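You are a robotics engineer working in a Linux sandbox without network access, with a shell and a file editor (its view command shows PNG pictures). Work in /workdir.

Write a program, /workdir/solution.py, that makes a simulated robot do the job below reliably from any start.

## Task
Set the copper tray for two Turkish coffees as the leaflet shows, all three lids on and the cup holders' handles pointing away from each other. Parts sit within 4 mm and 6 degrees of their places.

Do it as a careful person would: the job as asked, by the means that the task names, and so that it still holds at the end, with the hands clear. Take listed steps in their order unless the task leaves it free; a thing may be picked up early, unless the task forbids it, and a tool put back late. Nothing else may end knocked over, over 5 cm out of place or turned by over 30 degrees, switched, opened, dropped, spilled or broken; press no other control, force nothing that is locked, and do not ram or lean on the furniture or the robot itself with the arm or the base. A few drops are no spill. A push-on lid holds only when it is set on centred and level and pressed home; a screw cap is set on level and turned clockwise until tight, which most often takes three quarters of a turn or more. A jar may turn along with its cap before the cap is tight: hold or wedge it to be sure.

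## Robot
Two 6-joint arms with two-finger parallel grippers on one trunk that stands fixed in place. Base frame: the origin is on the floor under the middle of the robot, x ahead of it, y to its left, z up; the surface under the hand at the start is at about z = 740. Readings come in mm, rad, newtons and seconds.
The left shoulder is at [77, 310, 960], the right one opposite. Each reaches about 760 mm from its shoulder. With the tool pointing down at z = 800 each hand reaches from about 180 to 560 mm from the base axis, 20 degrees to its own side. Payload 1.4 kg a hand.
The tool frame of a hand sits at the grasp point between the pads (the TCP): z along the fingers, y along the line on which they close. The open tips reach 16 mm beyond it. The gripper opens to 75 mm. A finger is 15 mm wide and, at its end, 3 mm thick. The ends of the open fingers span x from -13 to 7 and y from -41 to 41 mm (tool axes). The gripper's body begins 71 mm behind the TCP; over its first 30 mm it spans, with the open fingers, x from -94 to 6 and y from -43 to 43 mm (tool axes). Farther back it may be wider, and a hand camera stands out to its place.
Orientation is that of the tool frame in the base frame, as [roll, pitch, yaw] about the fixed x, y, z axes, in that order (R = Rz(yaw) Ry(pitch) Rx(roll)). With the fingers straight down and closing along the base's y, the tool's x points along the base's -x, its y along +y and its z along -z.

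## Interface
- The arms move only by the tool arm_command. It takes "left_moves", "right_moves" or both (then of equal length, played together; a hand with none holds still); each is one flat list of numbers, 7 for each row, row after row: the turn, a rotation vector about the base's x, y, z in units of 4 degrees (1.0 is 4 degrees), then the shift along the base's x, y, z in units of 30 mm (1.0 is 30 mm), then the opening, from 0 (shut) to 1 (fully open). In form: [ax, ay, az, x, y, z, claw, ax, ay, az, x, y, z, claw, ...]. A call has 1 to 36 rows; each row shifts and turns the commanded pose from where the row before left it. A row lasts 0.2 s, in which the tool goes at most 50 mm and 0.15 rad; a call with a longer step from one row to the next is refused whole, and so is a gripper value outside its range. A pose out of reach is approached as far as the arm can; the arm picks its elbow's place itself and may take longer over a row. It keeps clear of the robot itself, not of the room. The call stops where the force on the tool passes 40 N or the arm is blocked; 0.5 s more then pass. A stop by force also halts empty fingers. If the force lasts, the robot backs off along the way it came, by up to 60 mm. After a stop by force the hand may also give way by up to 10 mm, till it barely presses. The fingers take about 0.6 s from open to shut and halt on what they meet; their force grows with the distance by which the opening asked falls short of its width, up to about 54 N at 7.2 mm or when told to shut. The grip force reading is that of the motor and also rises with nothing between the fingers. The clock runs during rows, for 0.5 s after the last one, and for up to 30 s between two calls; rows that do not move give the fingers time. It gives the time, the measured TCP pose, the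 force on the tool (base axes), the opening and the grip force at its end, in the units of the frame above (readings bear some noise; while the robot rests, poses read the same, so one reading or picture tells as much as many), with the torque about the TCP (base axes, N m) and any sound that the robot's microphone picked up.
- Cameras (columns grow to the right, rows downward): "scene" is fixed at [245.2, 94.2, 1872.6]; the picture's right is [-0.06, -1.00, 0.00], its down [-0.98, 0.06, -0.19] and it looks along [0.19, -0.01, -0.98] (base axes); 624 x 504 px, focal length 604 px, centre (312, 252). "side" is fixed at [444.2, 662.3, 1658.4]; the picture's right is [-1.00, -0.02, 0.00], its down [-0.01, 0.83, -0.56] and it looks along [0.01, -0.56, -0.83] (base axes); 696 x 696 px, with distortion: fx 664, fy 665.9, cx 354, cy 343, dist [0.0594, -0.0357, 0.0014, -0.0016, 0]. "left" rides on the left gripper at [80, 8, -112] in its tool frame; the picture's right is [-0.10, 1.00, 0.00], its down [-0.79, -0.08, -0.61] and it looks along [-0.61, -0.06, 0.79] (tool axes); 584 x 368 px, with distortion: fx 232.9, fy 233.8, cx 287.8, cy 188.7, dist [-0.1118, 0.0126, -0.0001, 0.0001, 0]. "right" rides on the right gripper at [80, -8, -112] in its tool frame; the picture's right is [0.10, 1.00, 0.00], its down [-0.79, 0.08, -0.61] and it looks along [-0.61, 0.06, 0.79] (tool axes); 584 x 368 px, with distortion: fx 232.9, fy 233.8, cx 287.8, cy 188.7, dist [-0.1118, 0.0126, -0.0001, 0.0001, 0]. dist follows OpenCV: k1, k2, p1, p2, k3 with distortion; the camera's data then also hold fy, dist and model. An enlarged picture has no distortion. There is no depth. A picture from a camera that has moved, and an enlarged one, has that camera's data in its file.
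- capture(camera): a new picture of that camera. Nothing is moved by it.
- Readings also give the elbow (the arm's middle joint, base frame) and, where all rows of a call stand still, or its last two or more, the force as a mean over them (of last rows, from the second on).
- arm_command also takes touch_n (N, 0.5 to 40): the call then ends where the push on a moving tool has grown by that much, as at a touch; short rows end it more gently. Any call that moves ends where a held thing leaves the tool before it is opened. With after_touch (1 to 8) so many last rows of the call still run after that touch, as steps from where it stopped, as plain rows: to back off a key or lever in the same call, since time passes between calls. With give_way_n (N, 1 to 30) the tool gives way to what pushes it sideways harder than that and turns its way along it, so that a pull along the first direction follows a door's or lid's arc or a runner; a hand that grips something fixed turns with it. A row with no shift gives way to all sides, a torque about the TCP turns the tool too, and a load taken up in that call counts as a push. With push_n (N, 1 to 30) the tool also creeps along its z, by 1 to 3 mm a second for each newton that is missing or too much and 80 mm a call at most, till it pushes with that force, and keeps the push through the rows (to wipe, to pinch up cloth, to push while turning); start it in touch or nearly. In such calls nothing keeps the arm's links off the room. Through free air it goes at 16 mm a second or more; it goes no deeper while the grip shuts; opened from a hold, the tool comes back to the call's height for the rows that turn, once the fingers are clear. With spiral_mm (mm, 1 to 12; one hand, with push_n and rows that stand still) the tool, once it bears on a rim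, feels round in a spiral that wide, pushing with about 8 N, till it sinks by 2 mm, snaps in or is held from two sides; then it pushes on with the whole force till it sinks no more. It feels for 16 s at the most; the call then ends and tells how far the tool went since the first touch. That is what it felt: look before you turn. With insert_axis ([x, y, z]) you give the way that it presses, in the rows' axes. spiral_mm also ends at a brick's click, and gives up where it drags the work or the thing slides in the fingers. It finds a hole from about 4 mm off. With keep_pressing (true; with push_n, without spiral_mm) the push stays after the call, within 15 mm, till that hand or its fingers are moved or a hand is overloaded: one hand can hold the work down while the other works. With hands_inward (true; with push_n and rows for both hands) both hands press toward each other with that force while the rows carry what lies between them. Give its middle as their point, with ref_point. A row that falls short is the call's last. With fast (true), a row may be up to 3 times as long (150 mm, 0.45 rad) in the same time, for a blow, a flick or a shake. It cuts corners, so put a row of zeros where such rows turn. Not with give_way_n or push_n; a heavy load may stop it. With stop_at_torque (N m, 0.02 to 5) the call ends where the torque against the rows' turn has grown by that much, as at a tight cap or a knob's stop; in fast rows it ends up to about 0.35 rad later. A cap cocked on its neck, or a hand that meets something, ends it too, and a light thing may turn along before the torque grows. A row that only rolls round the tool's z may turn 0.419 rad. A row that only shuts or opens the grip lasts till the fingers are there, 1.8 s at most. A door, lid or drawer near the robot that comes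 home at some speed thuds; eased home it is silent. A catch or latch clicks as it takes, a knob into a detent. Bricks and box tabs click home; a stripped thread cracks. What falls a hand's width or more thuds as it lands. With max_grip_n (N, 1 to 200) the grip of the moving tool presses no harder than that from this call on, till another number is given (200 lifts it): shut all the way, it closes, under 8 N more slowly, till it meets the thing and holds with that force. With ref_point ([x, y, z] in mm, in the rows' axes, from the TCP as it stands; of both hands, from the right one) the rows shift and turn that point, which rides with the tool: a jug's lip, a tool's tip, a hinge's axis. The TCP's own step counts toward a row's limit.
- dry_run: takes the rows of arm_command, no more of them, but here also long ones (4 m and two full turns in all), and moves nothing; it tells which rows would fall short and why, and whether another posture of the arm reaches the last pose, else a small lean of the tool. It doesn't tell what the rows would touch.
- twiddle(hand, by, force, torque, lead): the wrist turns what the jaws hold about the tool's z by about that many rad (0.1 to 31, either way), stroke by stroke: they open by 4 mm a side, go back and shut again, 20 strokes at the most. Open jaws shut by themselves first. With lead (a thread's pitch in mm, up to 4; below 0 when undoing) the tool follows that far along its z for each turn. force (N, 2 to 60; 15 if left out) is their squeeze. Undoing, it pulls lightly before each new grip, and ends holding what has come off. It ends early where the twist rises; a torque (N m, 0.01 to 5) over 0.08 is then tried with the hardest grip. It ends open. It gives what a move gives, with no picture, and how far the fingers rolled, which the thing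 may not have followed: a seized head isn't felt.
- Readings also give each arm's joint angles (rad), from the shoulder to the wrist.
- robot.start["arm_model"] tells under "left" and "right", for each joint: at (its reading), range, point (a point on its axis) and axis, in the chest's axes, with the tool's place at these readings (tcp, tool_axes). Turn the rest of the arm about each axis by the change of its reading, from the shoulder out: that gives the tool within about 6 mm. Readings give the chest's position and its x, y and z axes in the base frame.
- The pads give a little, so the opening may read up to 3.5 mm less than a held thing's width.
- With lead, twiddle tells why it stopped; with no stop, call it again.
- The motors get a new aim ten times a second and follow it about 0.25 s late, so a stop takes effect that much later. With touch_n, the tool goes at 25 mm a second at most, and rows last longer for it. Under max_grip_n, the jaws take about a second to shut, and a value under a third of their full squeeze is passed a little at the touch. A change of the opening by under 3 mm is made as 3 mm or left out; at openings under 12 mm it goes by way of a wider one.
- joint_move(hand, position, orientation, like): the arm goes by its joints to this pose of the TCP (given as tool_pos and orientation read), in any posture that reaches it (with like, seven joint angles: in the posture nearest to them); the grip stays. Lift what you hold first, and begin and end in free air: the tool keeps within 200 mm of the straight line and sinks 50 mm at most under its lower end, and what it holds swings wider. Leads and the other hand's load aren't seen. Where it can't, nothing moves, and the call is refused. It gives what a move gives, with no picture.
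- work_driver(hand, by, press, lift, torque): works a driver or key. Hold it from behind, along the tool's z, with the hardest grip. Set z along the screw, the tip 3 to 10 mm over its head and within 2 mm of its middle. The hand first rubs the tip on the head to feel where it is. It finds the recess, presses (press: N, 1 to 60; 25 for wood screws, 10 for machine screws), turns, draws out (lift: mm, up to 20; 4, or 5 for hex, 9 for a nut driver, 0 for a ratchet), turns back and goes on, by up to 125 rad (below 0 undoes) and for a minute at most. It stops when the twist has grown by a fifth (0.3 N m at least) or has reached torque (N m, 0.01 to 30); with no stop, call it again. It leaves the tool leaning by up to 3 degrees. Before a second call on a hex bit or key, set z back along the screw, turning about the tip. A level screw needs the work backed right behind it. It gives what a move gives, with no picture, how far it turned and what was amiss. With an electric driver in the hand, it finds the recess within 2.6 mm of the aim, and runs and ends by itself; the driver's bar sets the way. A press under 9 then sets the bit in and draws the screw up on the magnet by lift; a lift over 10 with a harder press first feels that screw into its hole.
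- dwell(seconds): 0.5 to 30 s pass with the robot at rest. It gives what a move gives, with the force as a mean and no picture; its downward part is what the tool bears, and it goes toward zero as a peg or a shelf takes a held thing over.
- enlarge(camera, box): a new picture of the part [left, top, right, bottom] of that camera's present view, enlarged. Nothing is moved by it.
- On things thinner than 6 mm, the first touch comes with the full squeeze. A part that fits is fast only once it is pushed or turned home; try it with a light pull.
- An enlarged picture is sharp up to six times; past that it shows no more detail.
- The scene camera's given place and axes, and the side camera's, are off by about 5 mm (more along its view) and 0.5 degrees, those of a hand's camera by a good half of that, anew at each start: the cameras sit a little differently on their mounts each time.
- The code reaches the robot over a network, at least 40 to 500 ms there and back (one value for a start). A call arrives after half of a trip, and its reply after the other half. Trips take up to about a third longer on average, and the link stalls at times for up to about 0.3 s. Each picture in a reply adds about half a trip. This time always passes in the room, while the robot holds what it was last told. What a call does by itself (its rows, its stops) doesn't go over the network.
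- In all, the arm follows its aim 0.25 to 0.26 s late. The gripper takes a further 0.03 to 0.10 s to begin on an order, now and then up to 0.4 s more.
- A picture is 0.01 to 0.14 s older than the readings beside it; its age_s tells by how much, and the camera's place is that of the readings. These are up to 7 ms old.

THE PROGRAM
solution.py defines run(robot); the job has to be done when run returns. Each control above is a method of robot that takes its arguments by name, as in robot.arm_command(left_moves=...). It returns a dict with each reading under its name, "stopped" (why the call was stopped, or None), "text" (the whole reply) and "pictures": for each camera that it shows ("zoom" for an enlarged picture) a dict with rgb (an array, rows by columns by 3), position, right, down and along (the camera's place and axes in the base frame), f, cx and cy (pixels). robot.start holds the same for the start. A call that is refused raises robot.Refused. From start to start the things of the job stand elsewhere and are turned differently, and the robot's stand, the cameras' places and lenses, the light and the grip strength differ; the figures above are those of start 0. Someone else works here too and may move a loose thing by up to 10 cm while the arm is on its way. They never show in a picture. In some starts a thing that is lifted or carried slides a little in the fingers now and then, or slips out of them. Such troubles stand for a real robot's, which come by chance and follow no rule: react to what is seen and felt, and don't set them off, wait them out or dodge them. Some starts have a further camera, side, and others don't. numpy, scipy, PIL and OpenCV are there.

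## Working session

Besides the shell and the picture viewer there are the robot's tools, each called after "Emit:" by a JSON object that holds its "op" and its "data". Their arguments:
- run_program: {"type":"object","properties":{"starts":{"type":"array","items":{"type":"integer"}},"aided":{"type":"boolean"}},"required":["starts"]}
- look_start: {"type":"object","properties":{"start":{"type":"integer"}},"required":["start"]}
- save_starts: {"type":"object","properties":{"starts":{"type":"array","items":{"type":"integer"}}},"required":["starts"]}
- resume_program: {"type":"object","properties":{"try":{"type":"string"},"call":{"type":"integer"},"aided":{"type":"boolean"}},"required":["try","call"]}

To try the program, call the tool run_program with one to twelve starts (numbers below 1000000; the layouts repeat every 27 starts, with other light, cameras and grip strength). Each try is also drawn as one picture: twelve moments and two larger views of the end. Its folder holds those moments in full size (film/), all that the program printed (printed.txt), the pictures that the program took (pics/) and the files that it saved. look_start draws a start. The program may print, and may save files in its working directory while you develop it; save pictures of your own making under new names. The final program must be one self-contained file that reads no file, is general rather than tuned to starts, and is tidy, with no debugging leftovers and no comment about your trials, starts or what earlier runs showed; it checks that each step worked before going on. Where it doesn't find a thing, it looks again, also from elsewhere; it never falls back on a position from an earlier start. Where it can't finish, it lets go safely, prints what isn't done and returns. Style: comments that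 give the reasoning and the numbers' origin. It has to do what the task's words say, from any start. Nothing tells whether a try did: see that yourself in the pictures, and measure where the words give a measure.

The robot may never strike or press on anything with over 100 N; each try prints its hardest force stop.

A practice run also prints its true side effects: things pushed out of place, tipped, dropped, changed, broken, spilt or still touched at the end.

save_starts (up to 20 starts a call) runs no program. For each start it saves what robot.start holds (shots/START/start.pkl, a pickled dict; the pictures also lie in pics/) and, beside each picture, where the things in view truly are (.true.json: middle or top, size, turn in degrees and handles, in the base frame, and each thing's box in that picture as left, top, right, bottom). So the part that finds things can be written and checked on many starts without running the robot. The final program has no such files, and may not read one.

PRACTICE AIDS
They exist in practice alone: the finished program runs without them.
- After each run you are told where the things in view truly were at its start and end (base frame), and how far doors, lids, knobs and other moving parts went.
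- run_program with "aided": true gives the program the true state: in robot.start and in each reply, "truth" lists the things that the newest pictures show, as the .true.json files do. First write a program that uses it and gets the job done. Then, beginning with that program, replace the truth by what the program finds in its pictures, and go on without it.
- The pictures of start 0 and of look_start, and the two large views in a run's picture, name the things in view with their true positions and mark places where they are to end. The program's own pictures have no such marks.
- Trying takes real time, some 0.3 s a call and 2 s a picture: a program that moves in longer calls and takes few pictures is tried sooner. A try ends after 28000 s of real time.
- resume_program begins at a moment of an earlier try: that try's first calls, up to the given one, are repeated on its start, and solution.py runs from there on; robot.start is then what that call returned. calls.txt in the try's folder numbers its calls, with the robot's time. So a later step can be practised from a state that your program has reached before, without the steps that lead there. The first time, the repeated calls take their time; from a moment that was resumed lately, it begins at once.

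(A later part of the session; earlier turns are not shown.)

View /workdir/pics/m0.png

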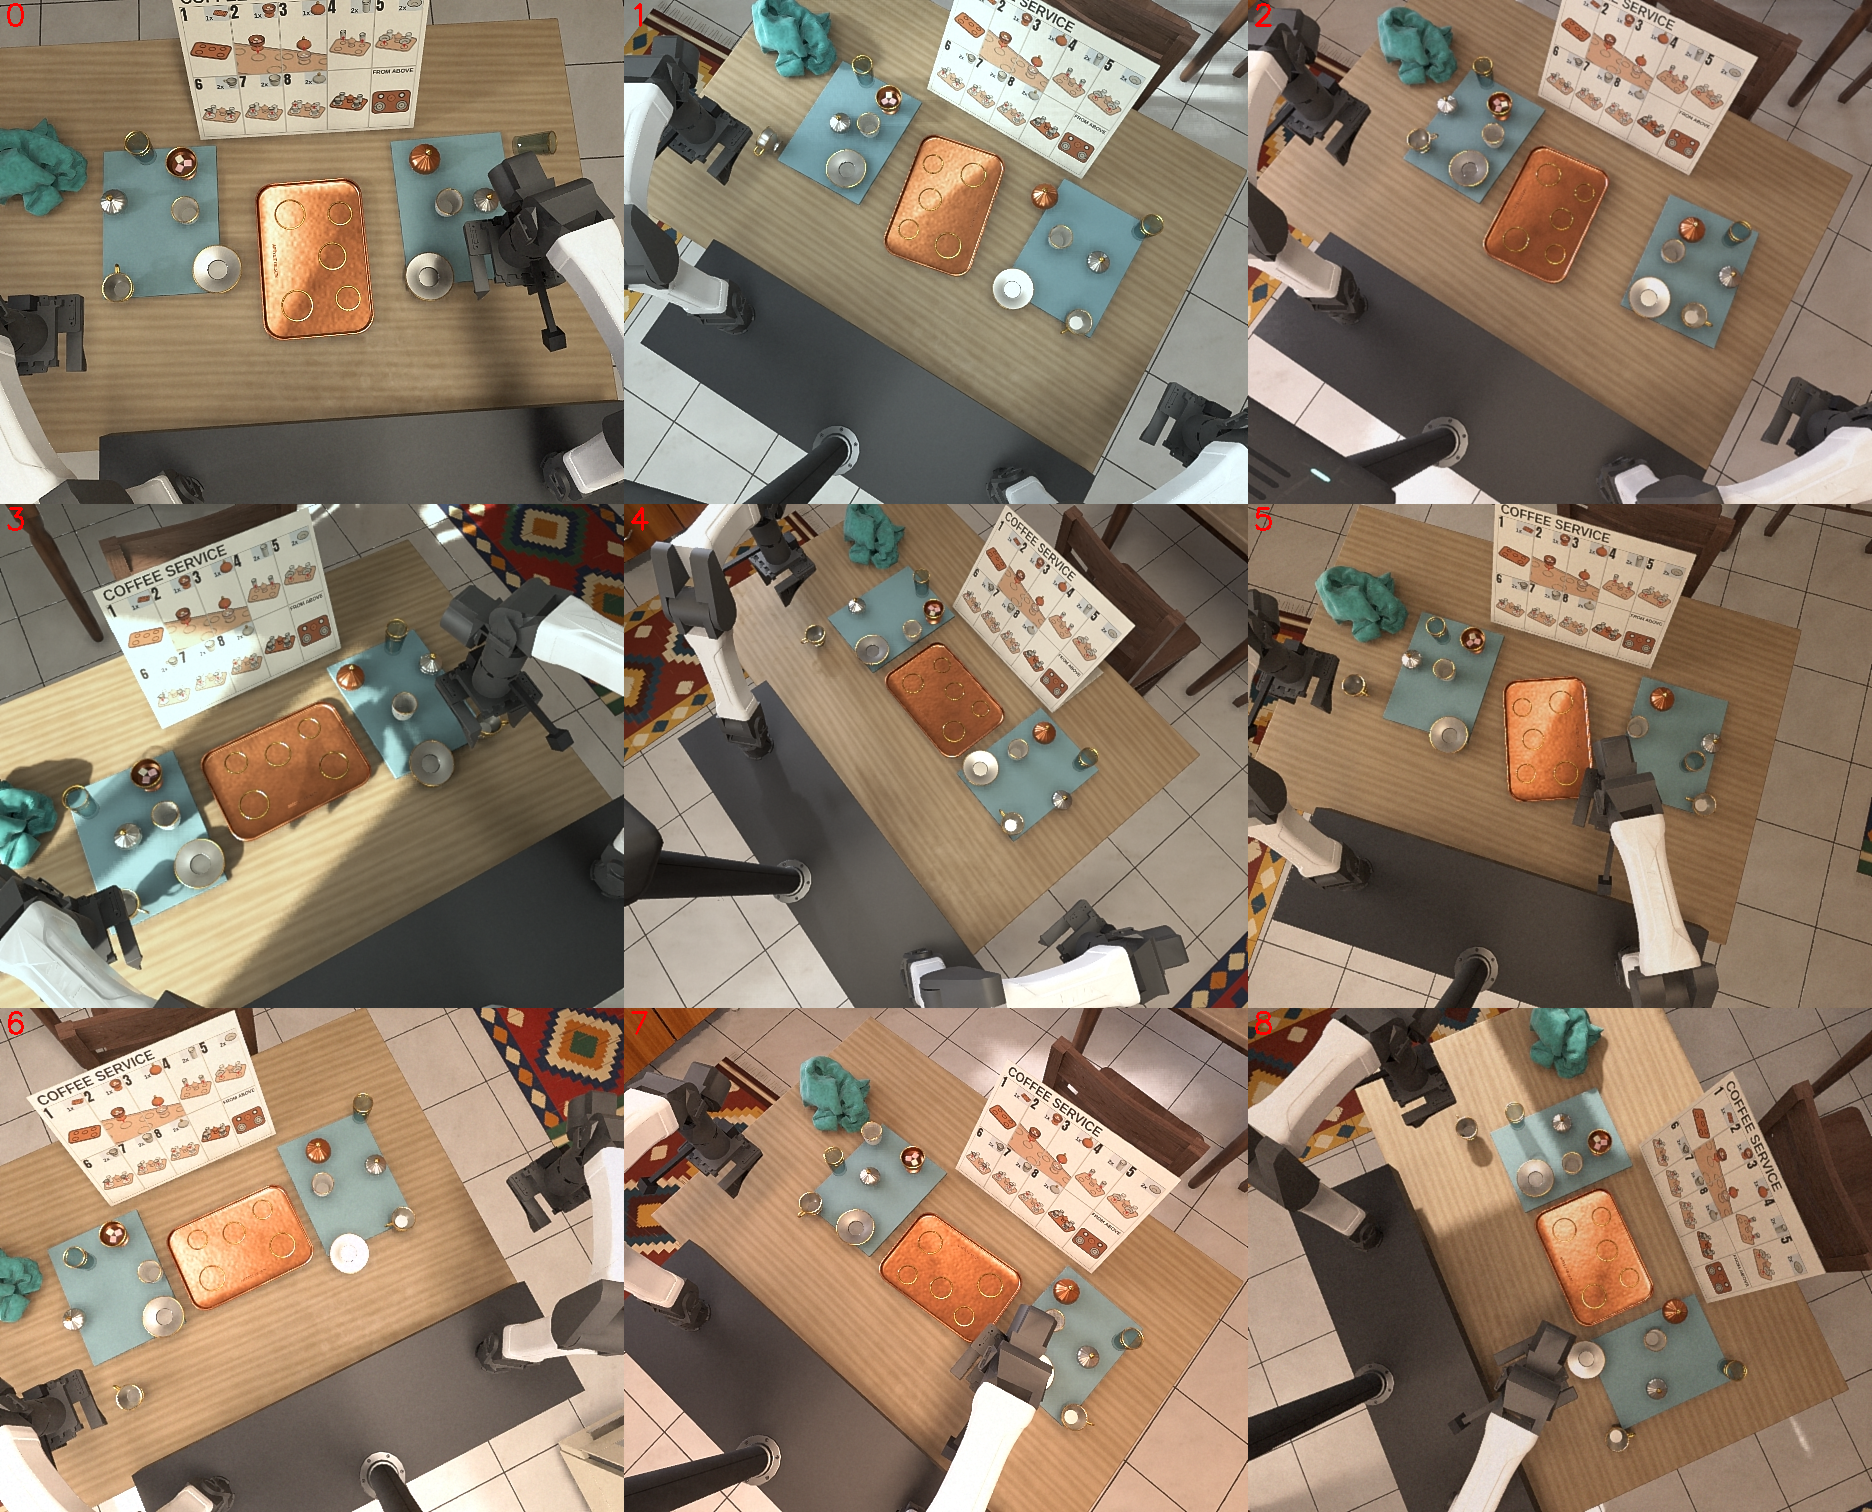

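View /workdir/pics/m1.png

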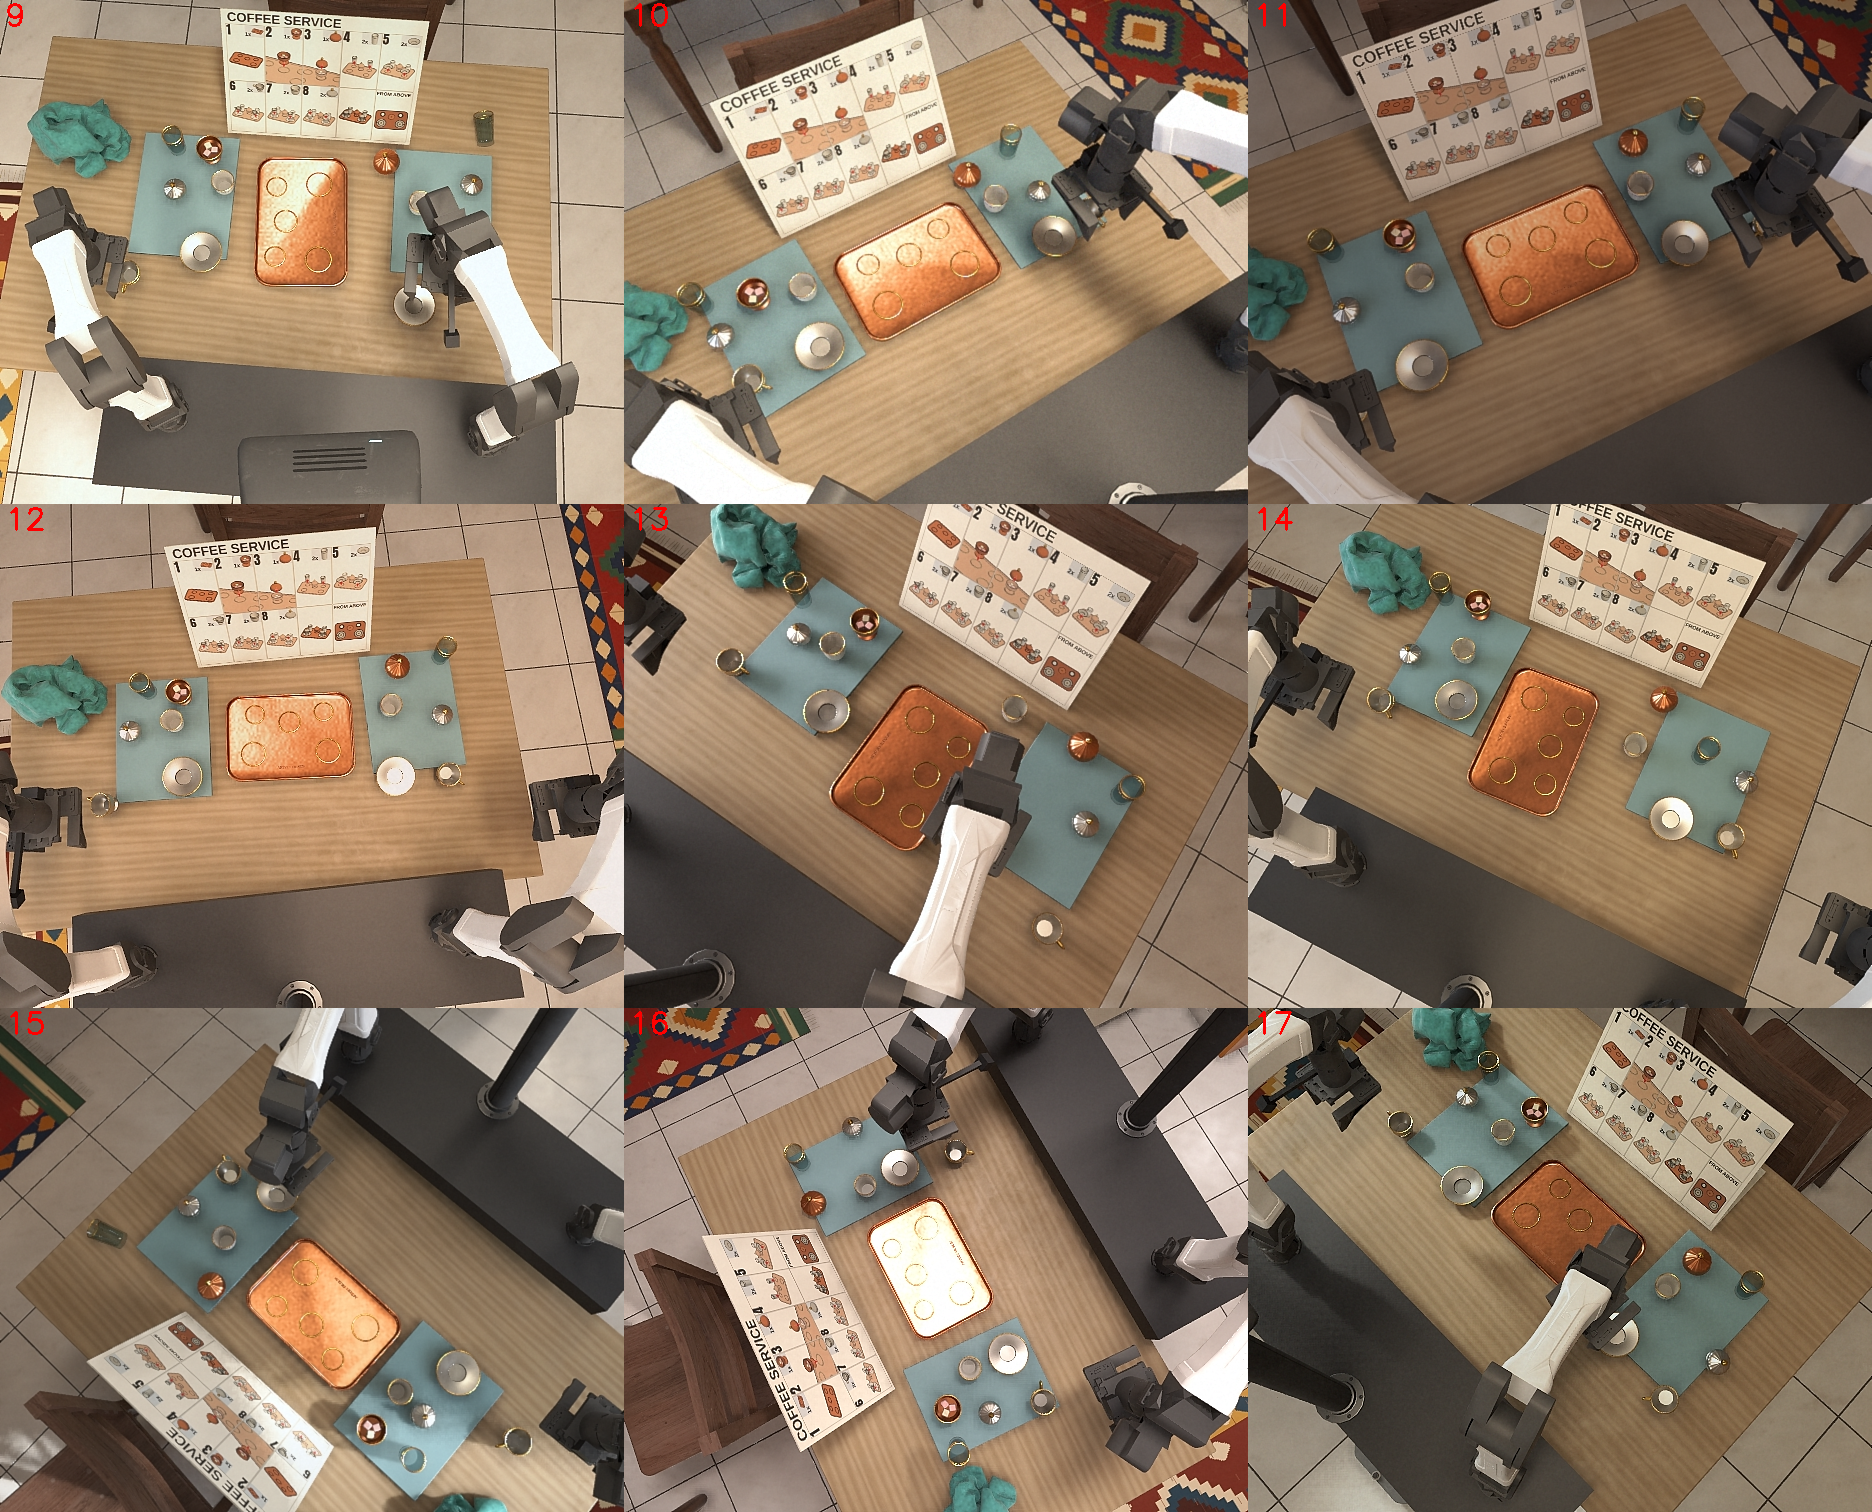

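View /workdir/pics/m2.png

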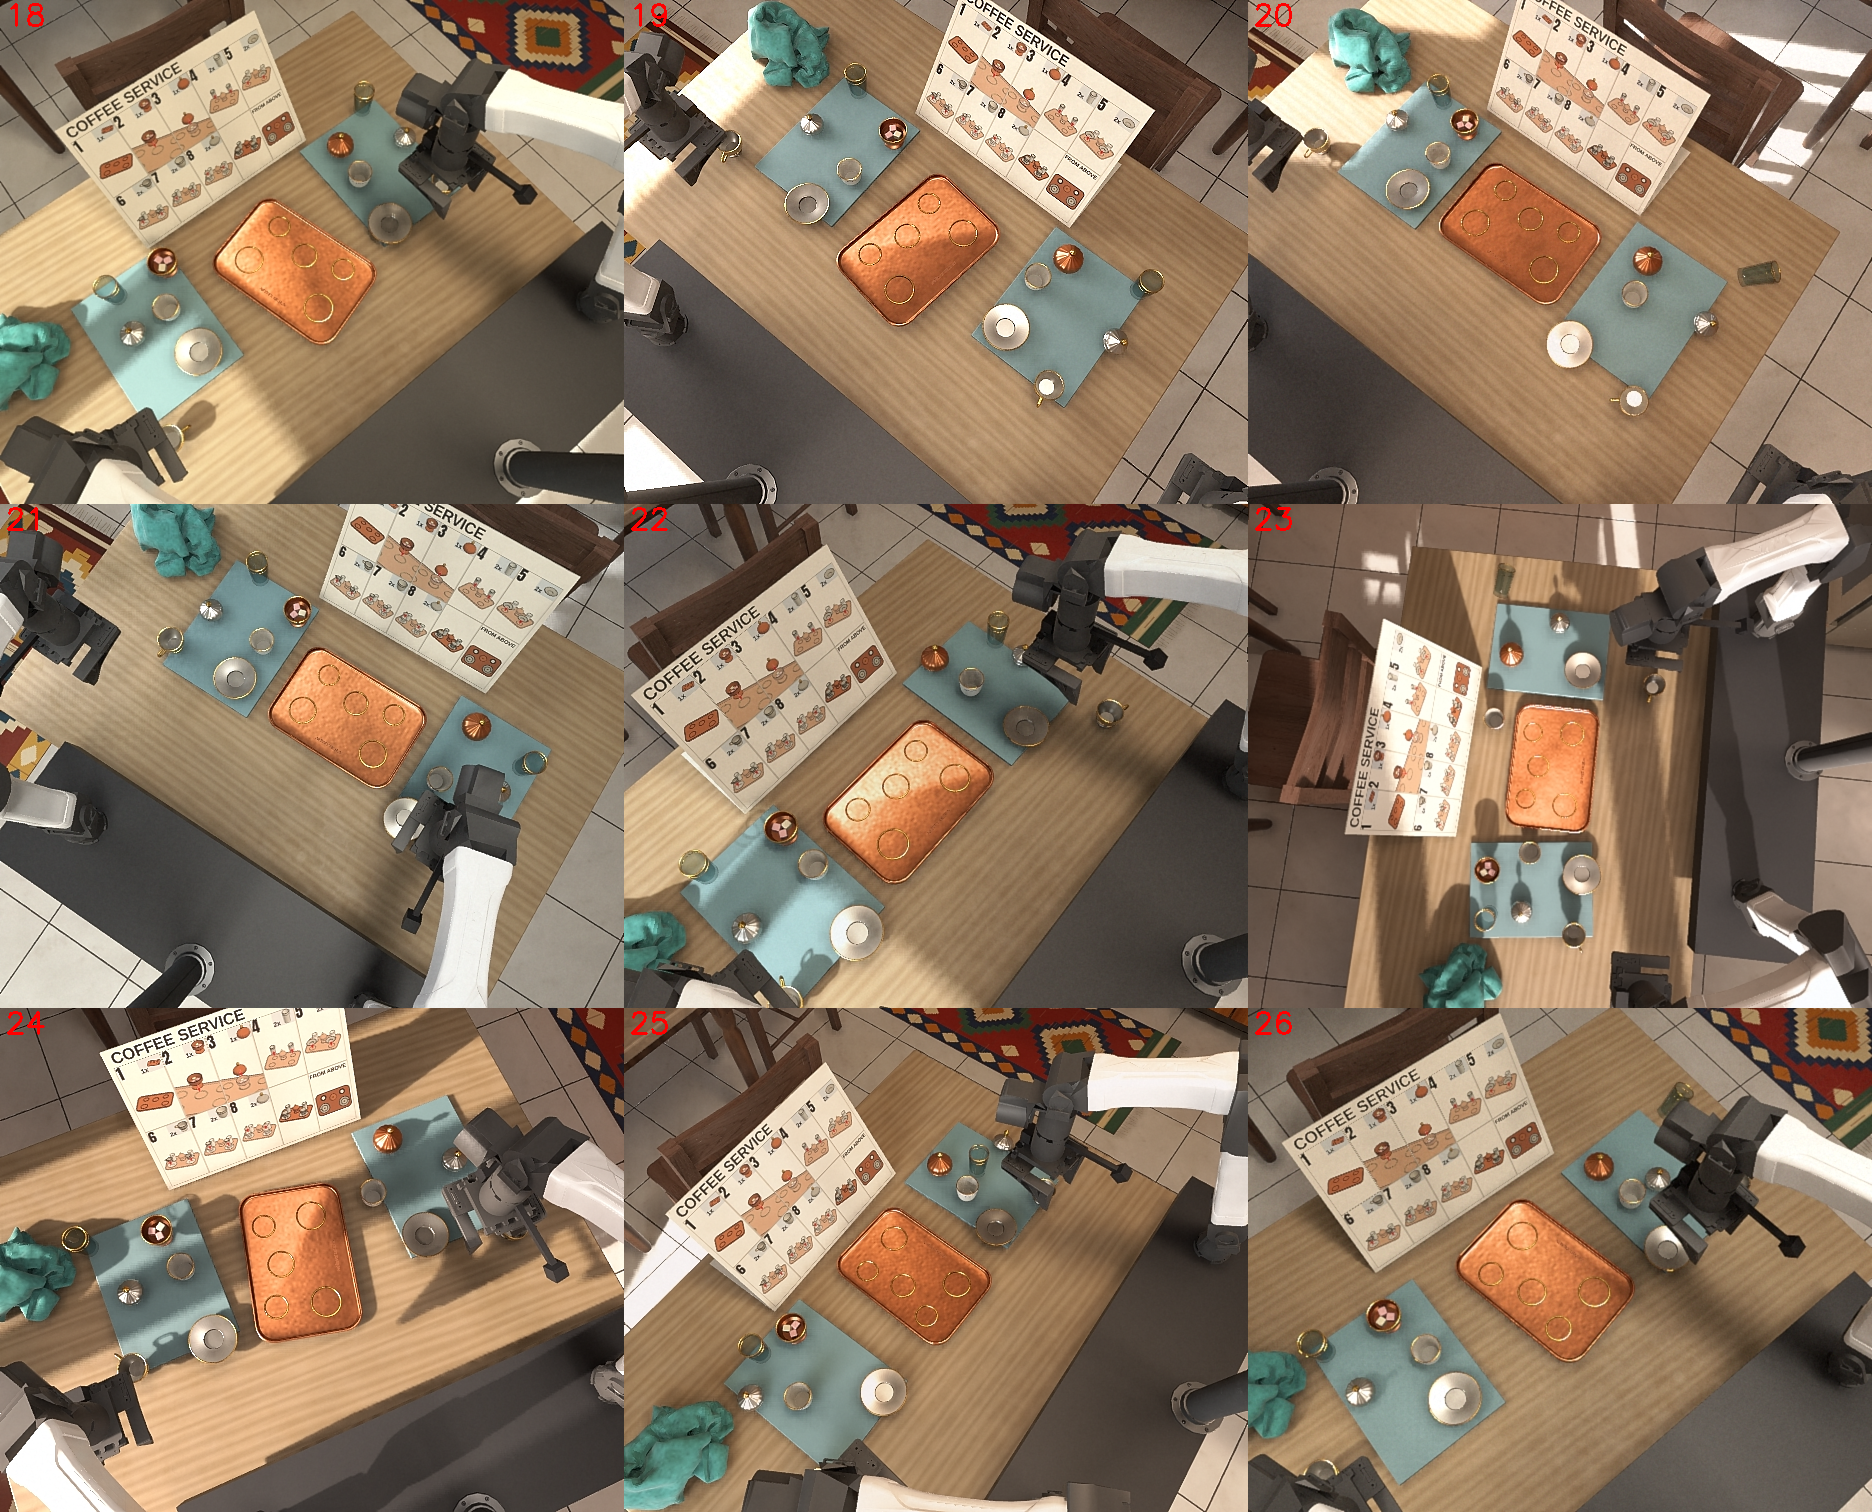

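```bash
cd /workdir; cat > solution.py <<'E'
import numpy as np, cv2
def run(robot):
    import inspect
    print([a for a in dir(robot) if not a.startswith('_')])
    for box in ([220,5,330,90],[325,5,435,90],[220,70,330,145],[320,70,430,145],[370,90,420,140],[335,95,385,140], [245,150,360,295]):
        r=robot.enlarge(camera='scene',box=box)
        print(r['text'], {k:(v if k!='rgb' else v.shape) for k,v in r['pictures']['zoom'].items()})
    r=robot.capture(camera='side'); print(r['text'], r.keys())
    print(robot.start.get('truth'))
E
```

```text
(no output)
```

Emit:
{"op": "run_program", "data": {"starts": [9], "aided": true}}

```text
start 9: the program ran to its end; ended at 5 s after 8 calls; force stops 0; side effects: none; picture: runs/003_start9/film.png
truly, at the start (base frame, mm): copper coffee tray middle [501.0, 87.0, 747.0], turned 4.0 degrees; metal saucer middle [409.0, 300.0, 756.0], turned -150.0 degrees; cup holder middle [339.0, 451.0, 761.0], turned 175.0 degrees; porcelain cup middle [566.0, 266.0, 770.0], turned 142.0 degrees; small cup lid middle [551.0, 377.0, 770.0], turned 82.0 degrees; small water glass middle [655.0, 385.0, 784.0], turned 150.0 degrees; metal saucer middle [328.0, -169.0, 748.0], turned 29.0 degrees; cup holder middle [396.0, -300.0, 769.0], turned -40.0 degrees; porcelain cup middle [550.0, -170.0, 770.0], turned -90.0 degrees; small cup lid middle [611.0, -287.0, 770.0], turned 85.0 degrees; small water glass middle [748.0, -314.0, 761.0], turned -90.0 degrees; footed sweet bowl middle [643.0, 305.0, 770.0], turned -90.0 degrees; large sweet lid middle [654.0, -91.0, 772.0], turned -6.0 degrees; cup board middle [545.0, 355.0, 744.0], turned -90.0 degrees; sweets board middle [545.0, -225.0, 744.0],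 turned -90.0 degrees
truly, at the end (base frame, mm): copper coffee tray middle [501.0, 87.0, 747.0], turned 4.0 degrees; metal saucer middle [409.0, 300.0, 756.0], turned -150.0 degrees; cup holder middle [339.0, 451.0, 761.0], turned 175.0 degrees; porcelain cup middle [566.0, 266.0, 770.0], turned 142.0 degrees; small cup lid middle [551.0, 377.0, 770.0], turned 82.0 degrees; small water glass middle [655.0, 385.0, 784.0], turned 150.0 degrees; metal saucer middle [328.0, -169.0, 748.0], turned 29.0 degrees; cup holder middle [396.0, -300.0, 769.0], turned -40.0 degrees; porcelain cup middle [550.0, -170.0, 770.0], turned -90.0 degrees; small cup lid middle [611.0, -287.0, 770.0], turned 85.0 degrees; small water glass middle [748.0, -314.0, 761.0], turned -90.0 degrees; footed sweet bowl middle [643.0, 305.0, 770.0], turned -90.0 degrees; large sweet lid middle [654.0, -91.0, 772.0], turned -6.0 degrees; cup board middle [545.0, 355.0, 744.0], turned -90.0 degrees; sweets board middle [545.0, -225.0, 744.0], turned -90.0 degrees
nd cy of its own {'position': array([  31.6,   19. , 2215.8]), 'right': array([ 0.0813, -0.9967,  0.    ]), 'down': array([-0.9627, -0.0785, -0.259 ]), 'along': array([ 0.2582,  0.0211, -0.9659]), 'f': 2406.6, 'cx': 345.0, 'cy': 354.5, 'age_s': 0.032, 'rgb': (504, 624, 3)}
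taken dict_keys(['stopped', 'text', 'taken', 'truth', 'pictures'])
[{'name': 'copper coffee tray', 'centre': [501.0, 87.0, 747.0], 'size': [300.0, 205.0, 14.0], 'yaw': 4.0, 'tilt': 0, 'foot_top_z': [740.0, 754.0]}, {'name': 'metal saucer', 'centre': [409.0, 300.0, 756.0], 'size': [90.0, 90.0, 16.0], 'yaw': -150.0, 'tilt': 0, 'foot_top_z': [748.0, 763.0]}, {'name': 'cup holder', 'centre': [339.0, 451.0, 761.0], 'size': [72.0, 53.0, 42.0], 'yaw': 175.0, 'tilt': 0, 'foot_top_z': [740.0, 782.0]}, {'name': 'porcelain cup', 'centre': [566.0, 266.0, 770.0], 'size': [51.0, 51.0, 45.0], 'yaw': 142.0, 'tilt': 0, 'foot_top_z': [748.0, 793.0]}, {'name': 'small cup lid', 'centre': [551.0, 377.0, 770.0], 'size': [51.0, 51.0, 45.0], 'yaw': 82.0, 'tilt': 0, 'foot_top_z': [748.0, 793.0]}, {'name': 'small water glass', 'centre': [655.0, 385.0, 784.0], 'size': [46.0, 46.0, 72.0], 'yaw': 150.0, 'tilt': 0, 'foot_top_z': [748.0, 820.0]}, {'name': 'metal saucer', 'centre': [328.0, -169.0, 748.0], 'size': [90.0, 90.0, 16.0], 'yaw': 29.0, 'tilt': 0, 'foot_top_z': [740.0, 755.0]}, {'name': 'cup holder', 'centre': [396.0, -300.0, 769.0], 'size': [72.0, 53.0, 42.0], 'yaw': -40.0, 'tilt': 25, 'foot_top_z': [731.0, 807.0]}, {'name': 'porcelain cup', 'centre': [550.0, -170.0, 770.0], 'size': [51.0, 51.0, 45.0], 'yaw': -90.0, 'tilt': 0, 'foot_top_z': [748.0, 793.0]}, {'name': 'small cup lid', 'centre': [611.0, -287.0, 770.0], 'size': [51.0, 51.0, 45.0], 'yaw': 85.0, 'tilt': 0, 'foot_top_z': [748.0, 793.0]}, {'name': 'small water glass', 'centre': [748.0, -314.0, 761.0], 'size': [46.0, 46.0, 72.0], 'yaw': -90.0, 'tilt': 87, 'foot_top_z': [728.0, 794.0]}, {'name': 'footed sweet bowl', 'centre': [643.0, 305.0, 770.0], 'size': [59.0, 59.0, 44.0], 'yaw': -90.0, 'tilt': 0, 'foot_top_z': [748.0, 792.0]}, {'name':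 'large sweet lid', 'centre': [654.0, -91.0, 772.0], 'size': [61.0, 61.0, 56.0], 'yaw': -6.0, 'tilt': 10, 'foot_top_z': [738.0, 806.0]}, {'name': 'cup board', 'centre': [545.0, 355.0, 744.0], 'size': [220.0, 290.0, 8.0], 'yaw': -90.0, 'tilt': 0, 'foot_top_z': [740.0, 748.0]}, {'name': 'sweets board', 'centre': [545.0, -225.0, 744.0], 'size': [220.0, 290.0, 8.0], 'yaw': -90.0, 'tilt': 0, 'foot_top_z': [740.0, 748.0]}]
```

```bash
cd /workdir; ls -R runs/003_start9; cat runs/003_start9/calls.txt; head -c 1500 runs/003_start9/printed.txt; python3 - <<'E'
import cv2,numpy as np,glob
fs=sorted(glob.glob('/workdir/runs/003_start9/pics/*zoom*.png'))
ims=[cv2.imread(f) for f in fs]; print([i.shape for i in ims])
def pad(i):
    o=np.zeros((630,630,3),np.uint8); o[:i.shape[0],:i.shape[1]]=i; return o
ims=[pad(i) for i in ims]
cv2.imwrite('/workdir/pics/a.png',np.vstack([np.hstack(ims[0:3]),np.hstack([ims[3],ims[4],ims[5]])]))
E
```

```text
runs/003_start9:
calls.txt
film
film.png
pics
printed.txt
solution.py

runs/003_start9/film:
00_0s.png
01_0s.png
02_0s.png
03_0s.png
04_0s.png
05_0s.png
06_5s.png
07_5s.png
08_5s.png
09_5s.png
10_5s.png
11_5s.png

runs/003_start9/pics:
000_left.json
000_left.png
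000_right.json
000_right.png
000_scene.json
000_scene.png
000_side.json
000_side.png
001_zoom.json
001_zoom.png
002_zoom.json
002_zoom.png
003_zoom.json
003_zoom.png
004_zoom.json
004_zoom.png
005_zoom.json
005_zoom.png
006_zoom.json
006_zoom.png
007_zoom.json
007_zoom.png
008_side.json
008_side.png
1 0.2 s enlarge
2 0.9 s enlarge
3 1.5 s enlarge
4 2.1 s enlarge
5 2.7 s enlarge
6 3.3 s enlarge
7 4.0 s enlarge
8 4.6 s capture
['Refused', 'start']
5.67 times; it has an f, cx and cy of its own {'position': array([  31.6,   19. , 2215.8]), 'right': array([ 0.0813, -0.9967,  0.    ]), 'down': array([-0.9627, -0.0785, -0.259 ]), 'along': array([ 0.2582,  0.0211, -0.9659]), 'f': 3927.6, 'cx': 521.9, 'cy': 1412.1, 'age_s': 0.022, 'rgb': (504, 624, 3)}
5.67 times; it has an f, cx and cy of its own {'position': array([  31.6,   19. , 2215.8]), 'right': array([ 0.0813, -0.9967,  0.    ]), 'down': array([-0.9627, -0.0785, -0.259 ]), 'along': array([ 0.2582,  0.0211, -0.9659]), 'f': 3927.6, 'cx': -73.7, 'cy': 1412.1, 'age_s': 0.038, 'rgb': (504, 624, 3)}
5.67 times; it has an f, cx and cy of its own {'position': array([  31.6,   19. , 2215.8]), 'right': array([ 0.0813, -0.9967,  0.    ]), 'down': array([-0.9627, -0.0785, -0.259 ]), 'along': array([ 0.2582,  0.0211, -0.9659]), 'f': 3927.6, 'cx': 521.9, 'cy': 1071.7, 'age_s': 0.038, 'rgb': (504, 624, 3)}
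5.67 times; it has an f, cx and cy of its own {'position': array([  31.6,   19. , 2215.8]), 'right': array([ 0.0813, -0.9967,  0.    ]), 'down': array([-0.9627, -0.0785, -0.259 ]), 'along': array([ 0.2582,  0.0211, -0.9659]), 'f': 3927.6, 'cx': -45.4, 'cy': 1071.7, 'age_s': 0.028, 'rgb': (504, 624, 3)}
10.08 times; it has an f, cx and cy of its own {'position': array([  31.6,   19. , 2215.8]), 'right': array([ 0.0813, -0.9967,  0.    ]), 'down': array([-0.9627, -0.0785, -0.259 ]), 'along': array([ 0.2582,  0.0211, -0.9659]), 'f': 6979.0, 'cx': -524.6, 'cy': 163[(504, 624, 3), (504, 624, 3), (504, 624, 3), (504, 624, 3), (504, 624, 3), (504, 624, 3), (504, 624, 3)]
```

View /workdir/pics/a.png

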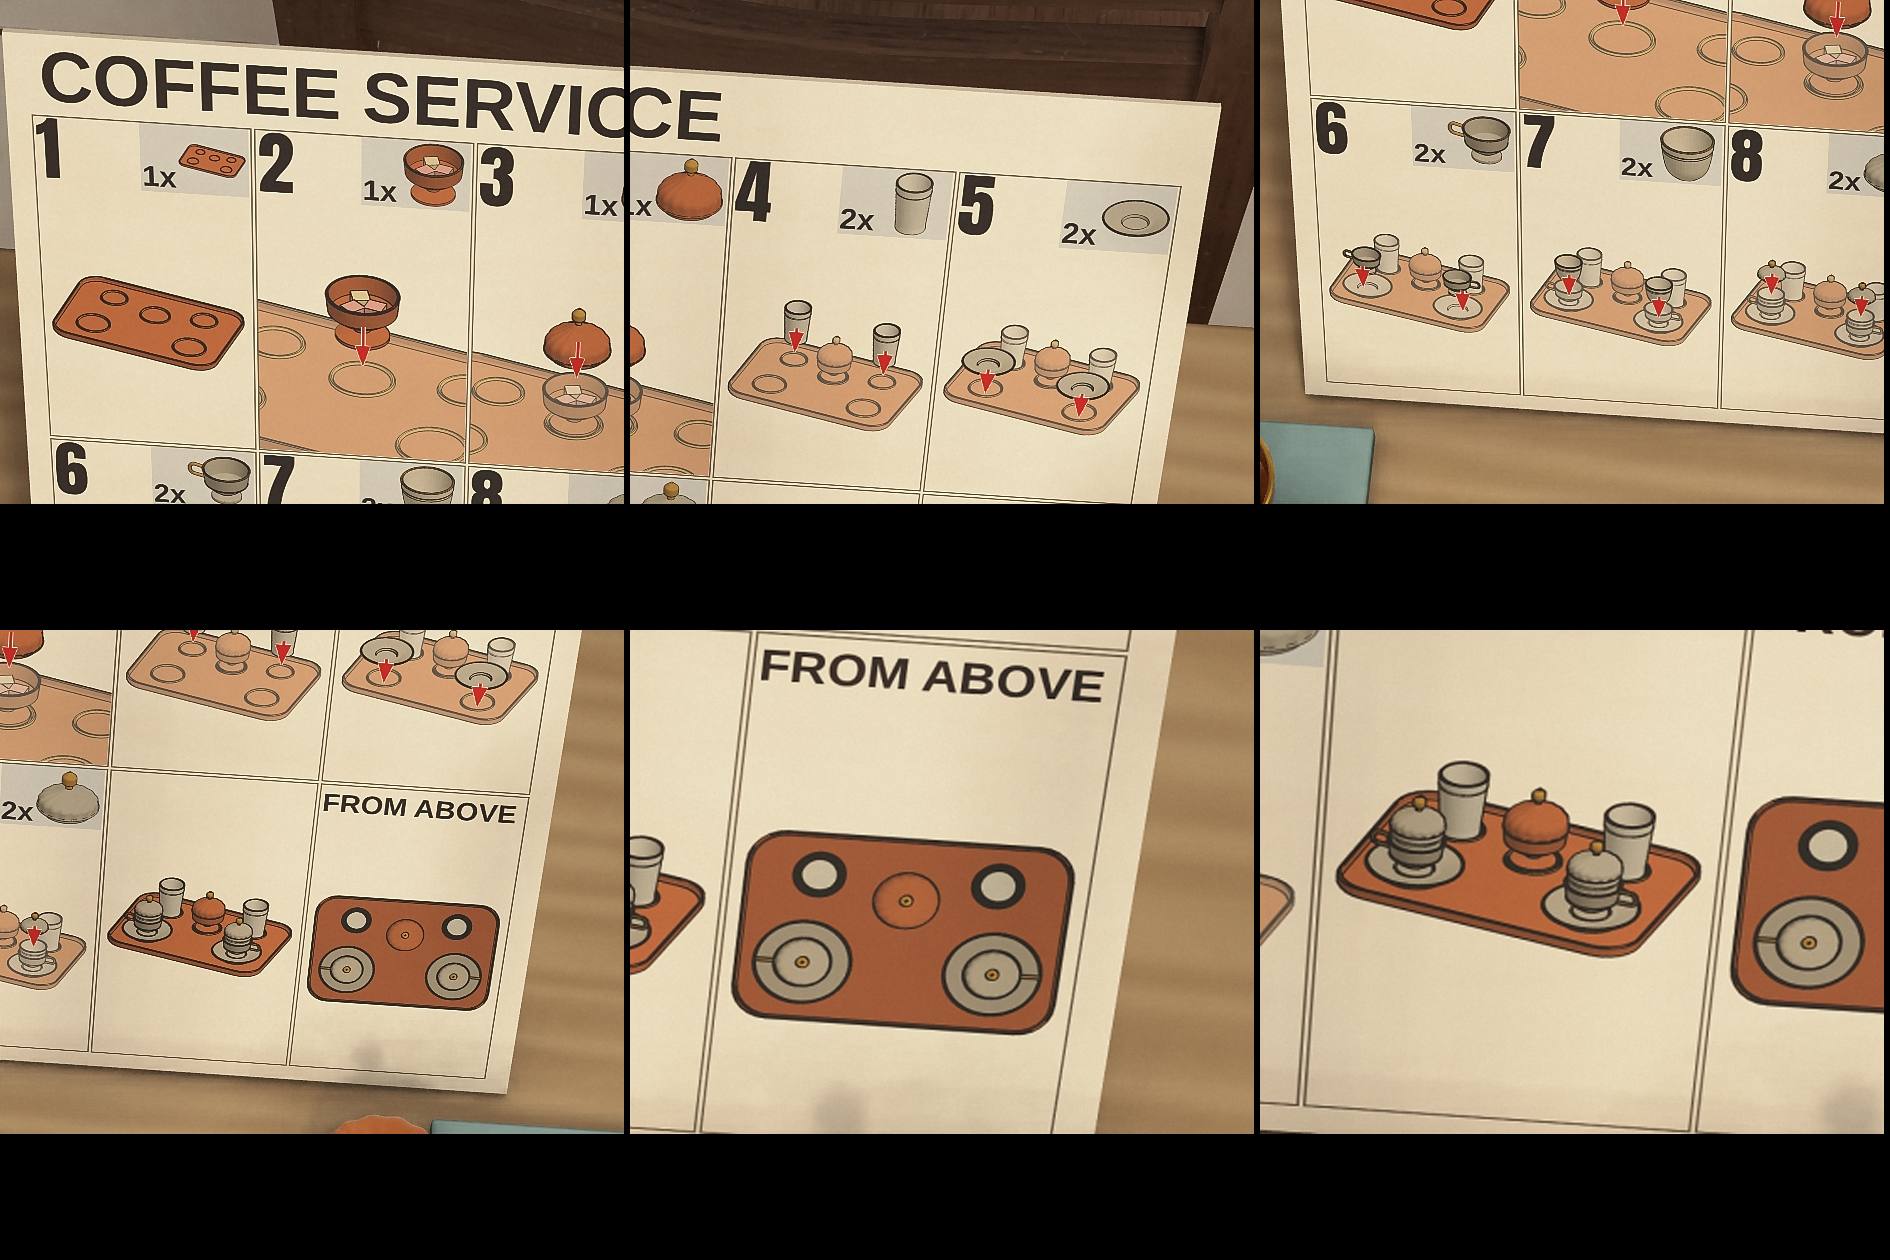

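View /workdir/runs/003_start9/film.png

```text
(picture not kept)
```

```bash
cd /workdir; cat > kin0.py <<'E'
import pickle, numpy as np
from scipy.spatial.transform import Rotation as Rot
np.set_printoptions(precision=2,suppress=True,linewidth=150)
for s in (0,1,5):
  d=pickle.load(open(f'shots/{s}/start.pkl','rb'))
  print(d['chest position'],d['chest axes'])
  for side in ('left','right'):
    m=d['arm_model'][side]
    q0=np.array(m['at']);P=np.array(m['point']);A=np.array(m['axis'])
    def fk(q):
        T=np.eye(4);out=[]
        for i in range(7):
            out.append((T[:3,:3]@P[i]+T[:3,3],T[:3,:3]@A[i]))
            if i==2: continue
            R=Rot.from_rotvec(A[i]/np.linalg.norm(A[i])*(q[i]-q0[i])).as_matrix()
            M=np.eye(4);M[:3,:3]=R;M[:3,3]=P[i]-R@P[i];T=T@M
        return T[:3,:3]@m['tcp']+T[:3,3],T[:3,:3]@np.array(m['tool_axes']).T,out
    p,R,o=fk(np.array([0,0,0,np.pi/2,np.pi/2,np.pi/2,0]))
    print(side,p,R.round(3).tolist())
    if s==0:
      for x in o: print('   ',x)
E
python3 kin0.py
cat > solution.py <<'E'
import numpy as np, cv2, os, time
from scipy.spatial.transform import Rotation as Rot
def run(robot):
    print(os.getcwd(), os.listdir('.'), os.cpu_count())
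    def show(r,tag):
        print(tag, r['clock'], r['right_tool_pos'], r['right_orientation'], r['right_contact_force'], r['right_finger_gap'], r['stopped'], list(r['pictures']))
    show(robot.start,'start')
    r=robot.arm_command(right_moves=[0,0,0,0,0,0,1]); show(r,'zero'); print(r['text']); print(r.keys())
    r=robot.arm_command(right_moves=[0,0,0,0,0,0,1]); show(r,'zero')
    r=robot.arm_command(right_moves=[0,0,0,1,0,0,1]*3); show(r,'+90x')
    r=robot.arm_command(right_moves=[0,0,0,0,0,0,1]); show(r,'zero')
    for i in range(4):
        r=robot.arm_command(right_moves=[0,0,0,0,1/30,0,1]); show(r,'+1y')
    for i in range(4):
        r=robot.arm_command(right_moves=[0,0,0,0,-2/30,0,1]); show(r,'-2y')
    for i in range(4):
        r=robot.arm_command(right_moves=[0,0,0,0,0,-2/30,1]); show(r,'-2z')
    for i in range(4):
        r=robot.arm_command(right_moves=[0,0,0,0,0,2/30,1]); show(r,'+2z')
    for i in range(4):
        r=robot.arm_command(right_moves=[0,0,0,-2/30,0,0,1]); show(r,'-2x')
    r=robot.dry_run(right_moves=[0,0,0,10,0,0,1]); print(r)
    r=robot.dwell(seconds=0.5); show(r,'dwell')
    r=robot.joint_move(hand='right',position=[350,-350,950],orientation=[np.pi,0,np.pi]); show(r,'jm'); print(r['text'])
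    r=robot.arm_command(right_moves=[0,0,0,0,0,0,1]); show(r,'zero')
    r=robot.capture(camera='right'); print(r['text'], r['pictures']['right'].keys())
E
```

```text
[-0.1, 0.0, 960.1] [[1.0, -0.0002, 0.0], [0.0002, 1.0, 0.0], [0.0, 0.0, 1.0]]
left [281.01 299.95  83.74] [[-1.0, -0.0, 0.0], [-0.0, 1.0, -0.0], [-0.0, -0.0, -1.0]]
    (array([ 60. , 300. , -40.9]), array([ 0.,  0., -1.]))
    (array([ 80.05, 299.96,   0.  ]), array([-0.,  1.,  0.]))
    (array([ 80.05, 299.96,   0.  ]), array([0., 0., 0.]))
    (array([ 80.04, 300.  , 264.02]), array([-0.,  1.,  0.]))
    (array([324.95, 300.01, 323.98]), array([-0.,  1., -0.]))
    (array([364.49, 300.02, 249.97]), array([1., 0., 0.]))
    (array([325.04, 300.03, 214.68]), array([-0.,  0.,  1.]))
right [ 281.02 -300.02   83.75] [[-1.0, -0.0, -0.0], [-0.0, 1.0, -0.0], [0.0, -0.0, -1.0]]
    (array([  60. , -300. ,  -40.9]), array([0., 0., 1.]))
    (array([  79.96, -299.97,    0.  ]), array([-0.,  1.,  0.]))
    (array([  79.96, -299.97,    0.  ]), array([0., 0., 0.]))
    (array([  79.98, -299.94,  264.01]), array([-0.,  1.,  0.]))
    (array([ 325.03, -299.94,  324.02]), array([-0.,  1.,  0.]))
    (array([ 364.43, -299.98,  249.98]), array([-1., -0., -0.]))
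    (array([ 324.96, -299.98,  214.71]), array([-0., -0., -1.]))
[0.1, -0.0, 960.0] [[1.0, -0.0002, 0.0], [0.0002, 1.0, 0.0], [0.0, 0.0, 1.0]]
left [281.01 299.96  83.69] [[-1.0, 0.0, 0.0], [0.0, 1.0, -0.0], [-0.0, -0.0, -1.0]]
right [ 280.97 -300.05   83.66] [[-1.0, -0.0, 0.0], [-0.0, 1.0, -0.0], [-0.0, -0.0, -1.0]]
[-0.1, -0.0, 960.1] [[1.0, -0.0002, 0.0], [0.0002, 1.0, 0.0], [0.0, 0.0, 1.0]]
left [280.96 300.08  83.64] [[-1.0, -0.0, -0.0], [-0.0, 1.0, 0.0], [0.0, 0.0, -1.0]]
right [ 281.06 -300.01   83.64] [[-1.0, -0.0, -0.0], [-0.0, 1.0, 0.0], [0.0, 0.0, -1.0]]
```

Emit:
{"op": "run_program", "data": {"starts": [2]}}

```text
start 2: the program ran to its end; ended at 28 s after 29 calls; force stops 0; side effects: none; picture: runs/004_start2/film.png
truly, at the start (base frame, mm): copper coffee tray middle [465.0, 99.0, 747.0], turned -173.0 degrees; metal saucer middle [457.0, 310.0, 756.0], turned -90.0 degrees; cup holder middle [457.0, 433.0, 769.0], turned -37.0 degrees; porcelain cup middle [550.0, 300.0, 770.0], turned -90.0 degrees; small cup lid middle [570.0, 451.0, 770.0], turned 7.0 degrees; small water glass middle [675.0, 408.0, 784.0], turned 74.0 degrees; metal saucer middle [410.0, -197.0, 756.0], turned 17.0 degrees; cup holder middle [420.0, -303.0, 769.0], turned -88.0 degrees; porcelain cup middle [520.0, -190.0, 770.0], turned -84.0 degrees; small cup lid middle [543.0, -325.0, 770.0], turned 131.0 degrees; small water glass middle [624.0, -290.0, 784.0], turned -84.0 degrees; footed sweet bowl middle [625.0, 331.0, 770.0], turned -165.0 degrees; large sweet lid middle [597.0, -204.0, 776.0], turned 17.0 degrees; cup board middle [545.0, 355.0, 744.0], turned -90.0 degrees
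truly, at the end (base frame, mm): copper coffee tray middle [465.0, 99.0, 747.0], turned -173.0 degrees; metal saucer middle [457.0, 310.0, 756.0], turned -90.0 degrees; cup holder middle [457.0, 433.0, 769.0], turned -37.0 degrees; porcelain cup middle [550.0, 300.0, 770.0], turned -90.0 degrees; small cup lid middle [570.0, 451.0, 770.0], turned 7.0 degrees; small water glass middle [675.0, 408.0, 784.0], turned 74.0 degrees; metal saucer middle [410.0, -197.0, 756.0], turned 17.0 degrees; cup holder middle [420.0, -303.0, 769.0], turned -88.0 degrees; porcelain cup middle [520.0, -190.0, 770.0], turned -84.0 degrees; small cup lid middle [543.0, -325.0, 770.0], turned 131.0 degrees; small water glass middle [624.0, -290.0, 784.0], turned -84.0 degrees; footed sweet bowl middle [625.0, 331.0, 770.0], turned -165.0 degrees; large sweet lid middle [597.0, -204.0, 776.0], turned 17.0 degrees; sweets board middle [521.0, -245.0, 744.0], turned -84.0 degrees; cup board middle [545.0, 355.0, 744.0], turned -90.0 degrees
 13.1 [340.0, -477.4, 1017.8] [-3.127, 0.014, 3.136] [-1.0, 0.9, 1.0] 74.9 None []
-2z 14.1 [340.1, -477.5, 1017.7] [-3.127, 0.016, 3.136] [0.6, 0.4, 0.5] 74.9 None []
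-2z 15.1 [340.5, -478.0, 1016.2] [-3.126, 0.016, 3.136] [0.0, -0.3, 0.5] 74.9 None []
-2z 16.0 [340.6, -478.3, 1013.0] [-3.127, 0.016, 3.136] [0.4, 0.6, 1.2] 74.9 None []
+2z 17.0 [340.5, -478.2, 1013.0] [-3.127, 0.014, 3.136] [-0.5, 0.6, 0.5] 74.9 None []
+2z 18.1 [339.8, -477.9, 1013.1] [-3.129, 0.012, 3.136] [-3.2, 1.7, -1.8] 74.9 None []
+2z 19.1 [339.8, -477.8, 1015.2] [-3.128, 0.012, 3.138] [-1.9, 0.8, -1.6] 74.9 None []
+2z 20.0 [339.5, -478.6, 1016.8] [-3.127, 0.014, 3.136] [-2.7, 2.3, -2.2] 74.9 None []
-2x 21.0 [339.2, -478.9, 1016.9] [-3.127, 0.014, 3.136] [2.5, -0.1, 1.1] 74.9 None []
-2x 21.9 [338.2, -478.7, 1016.1] [-3.129, 0.011, 3.136] [2.5, -1.1, 2.1] 74.9 None []
-2x 22.9 [337.3, -479.0, 1015.3] [-3.131, 0.007, 3.136] [1.9, -0.2, 1.0] 74.9 None []
-2x 23.9 [333.5, -478.8, 1013.7] [-3.136, -0.002, 3.136] [2.3, -1.1, 0.8] 74.9 None []
{'stopped': None, 'text': 'right hand would fall short: row 1 (row 1: joint 4 at its end (1 is at the shoulder); short by 281.0 mm and 0.0 rad; no clear posture reaches the last pose from here)', 'right hand would fall short': 'row 1 (row 1: joint 4 at its end (1 is at the shoulder); short by 281.0 mm and 0.0 rad; no clear posture reaches the last pose from here)', 'pictures': {}}
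dwell 25.4 [333.4, -478.8, 1013.7] [-3.136, -0.002, 3.136] [1.5, -1.0, 2.1] 74.9 None []
jm 26.6 [351.9, -352.1, 949.3] [-3.138, -0.005, -3.14] [3.4, -0.6, 1.2] 74.9 None []
clock: 26.6
left_tool_pos: [275.5, 445.7, 1017.3]
left_orientation: [3.136, 0.007, -3.138]
left_contact_force: [0.2, 0.5, 0.2]
left_torque: [0.01, -0.03, 0.0]
left_finger_gap: 74.9
left_grasp_force: 0.1
left_joint angles: [-0.511, 0.098, 0.0, 1.573, 1.463, 1.573, -0.508]
left_elbow: [100.0, 322.0, 1222.8]
right_tool_pos: [351.9, -352.1, 949.3]
right_orientation: [-3.138, -0.005, -3.14]
right_contact_force: [3.4, -0.6, 1.2]
right_torque: [0.01, 0.04, 0.06]
right_finger_gap: 74.9
right_grasp_force: 0.1
right_joint angles: [-0.152, 0.267, 0.0, 1.642, 1.234, 1.574, -0.154]
right_elbow: [148.9, -314.2, 1215.1]
chest position: [0.1, -0.0, 960.1]
chest axes: [[1.0, 0.0, 0.0], [0.0, 1.0, 0.0], [0.0, 0.0, 1.0]]
zero 27.6 [351.8, -351.2, 949.3] [-3.14, -0.005, -3.136] [2.9, -1.0, 0.8] 74.9 None []
taken dict_keys(['position', 'right', 'down', 'along', 'f', 'cx', 'cy', 'fy', 'dist', 'model', 'age_s', 'rgb'])
```

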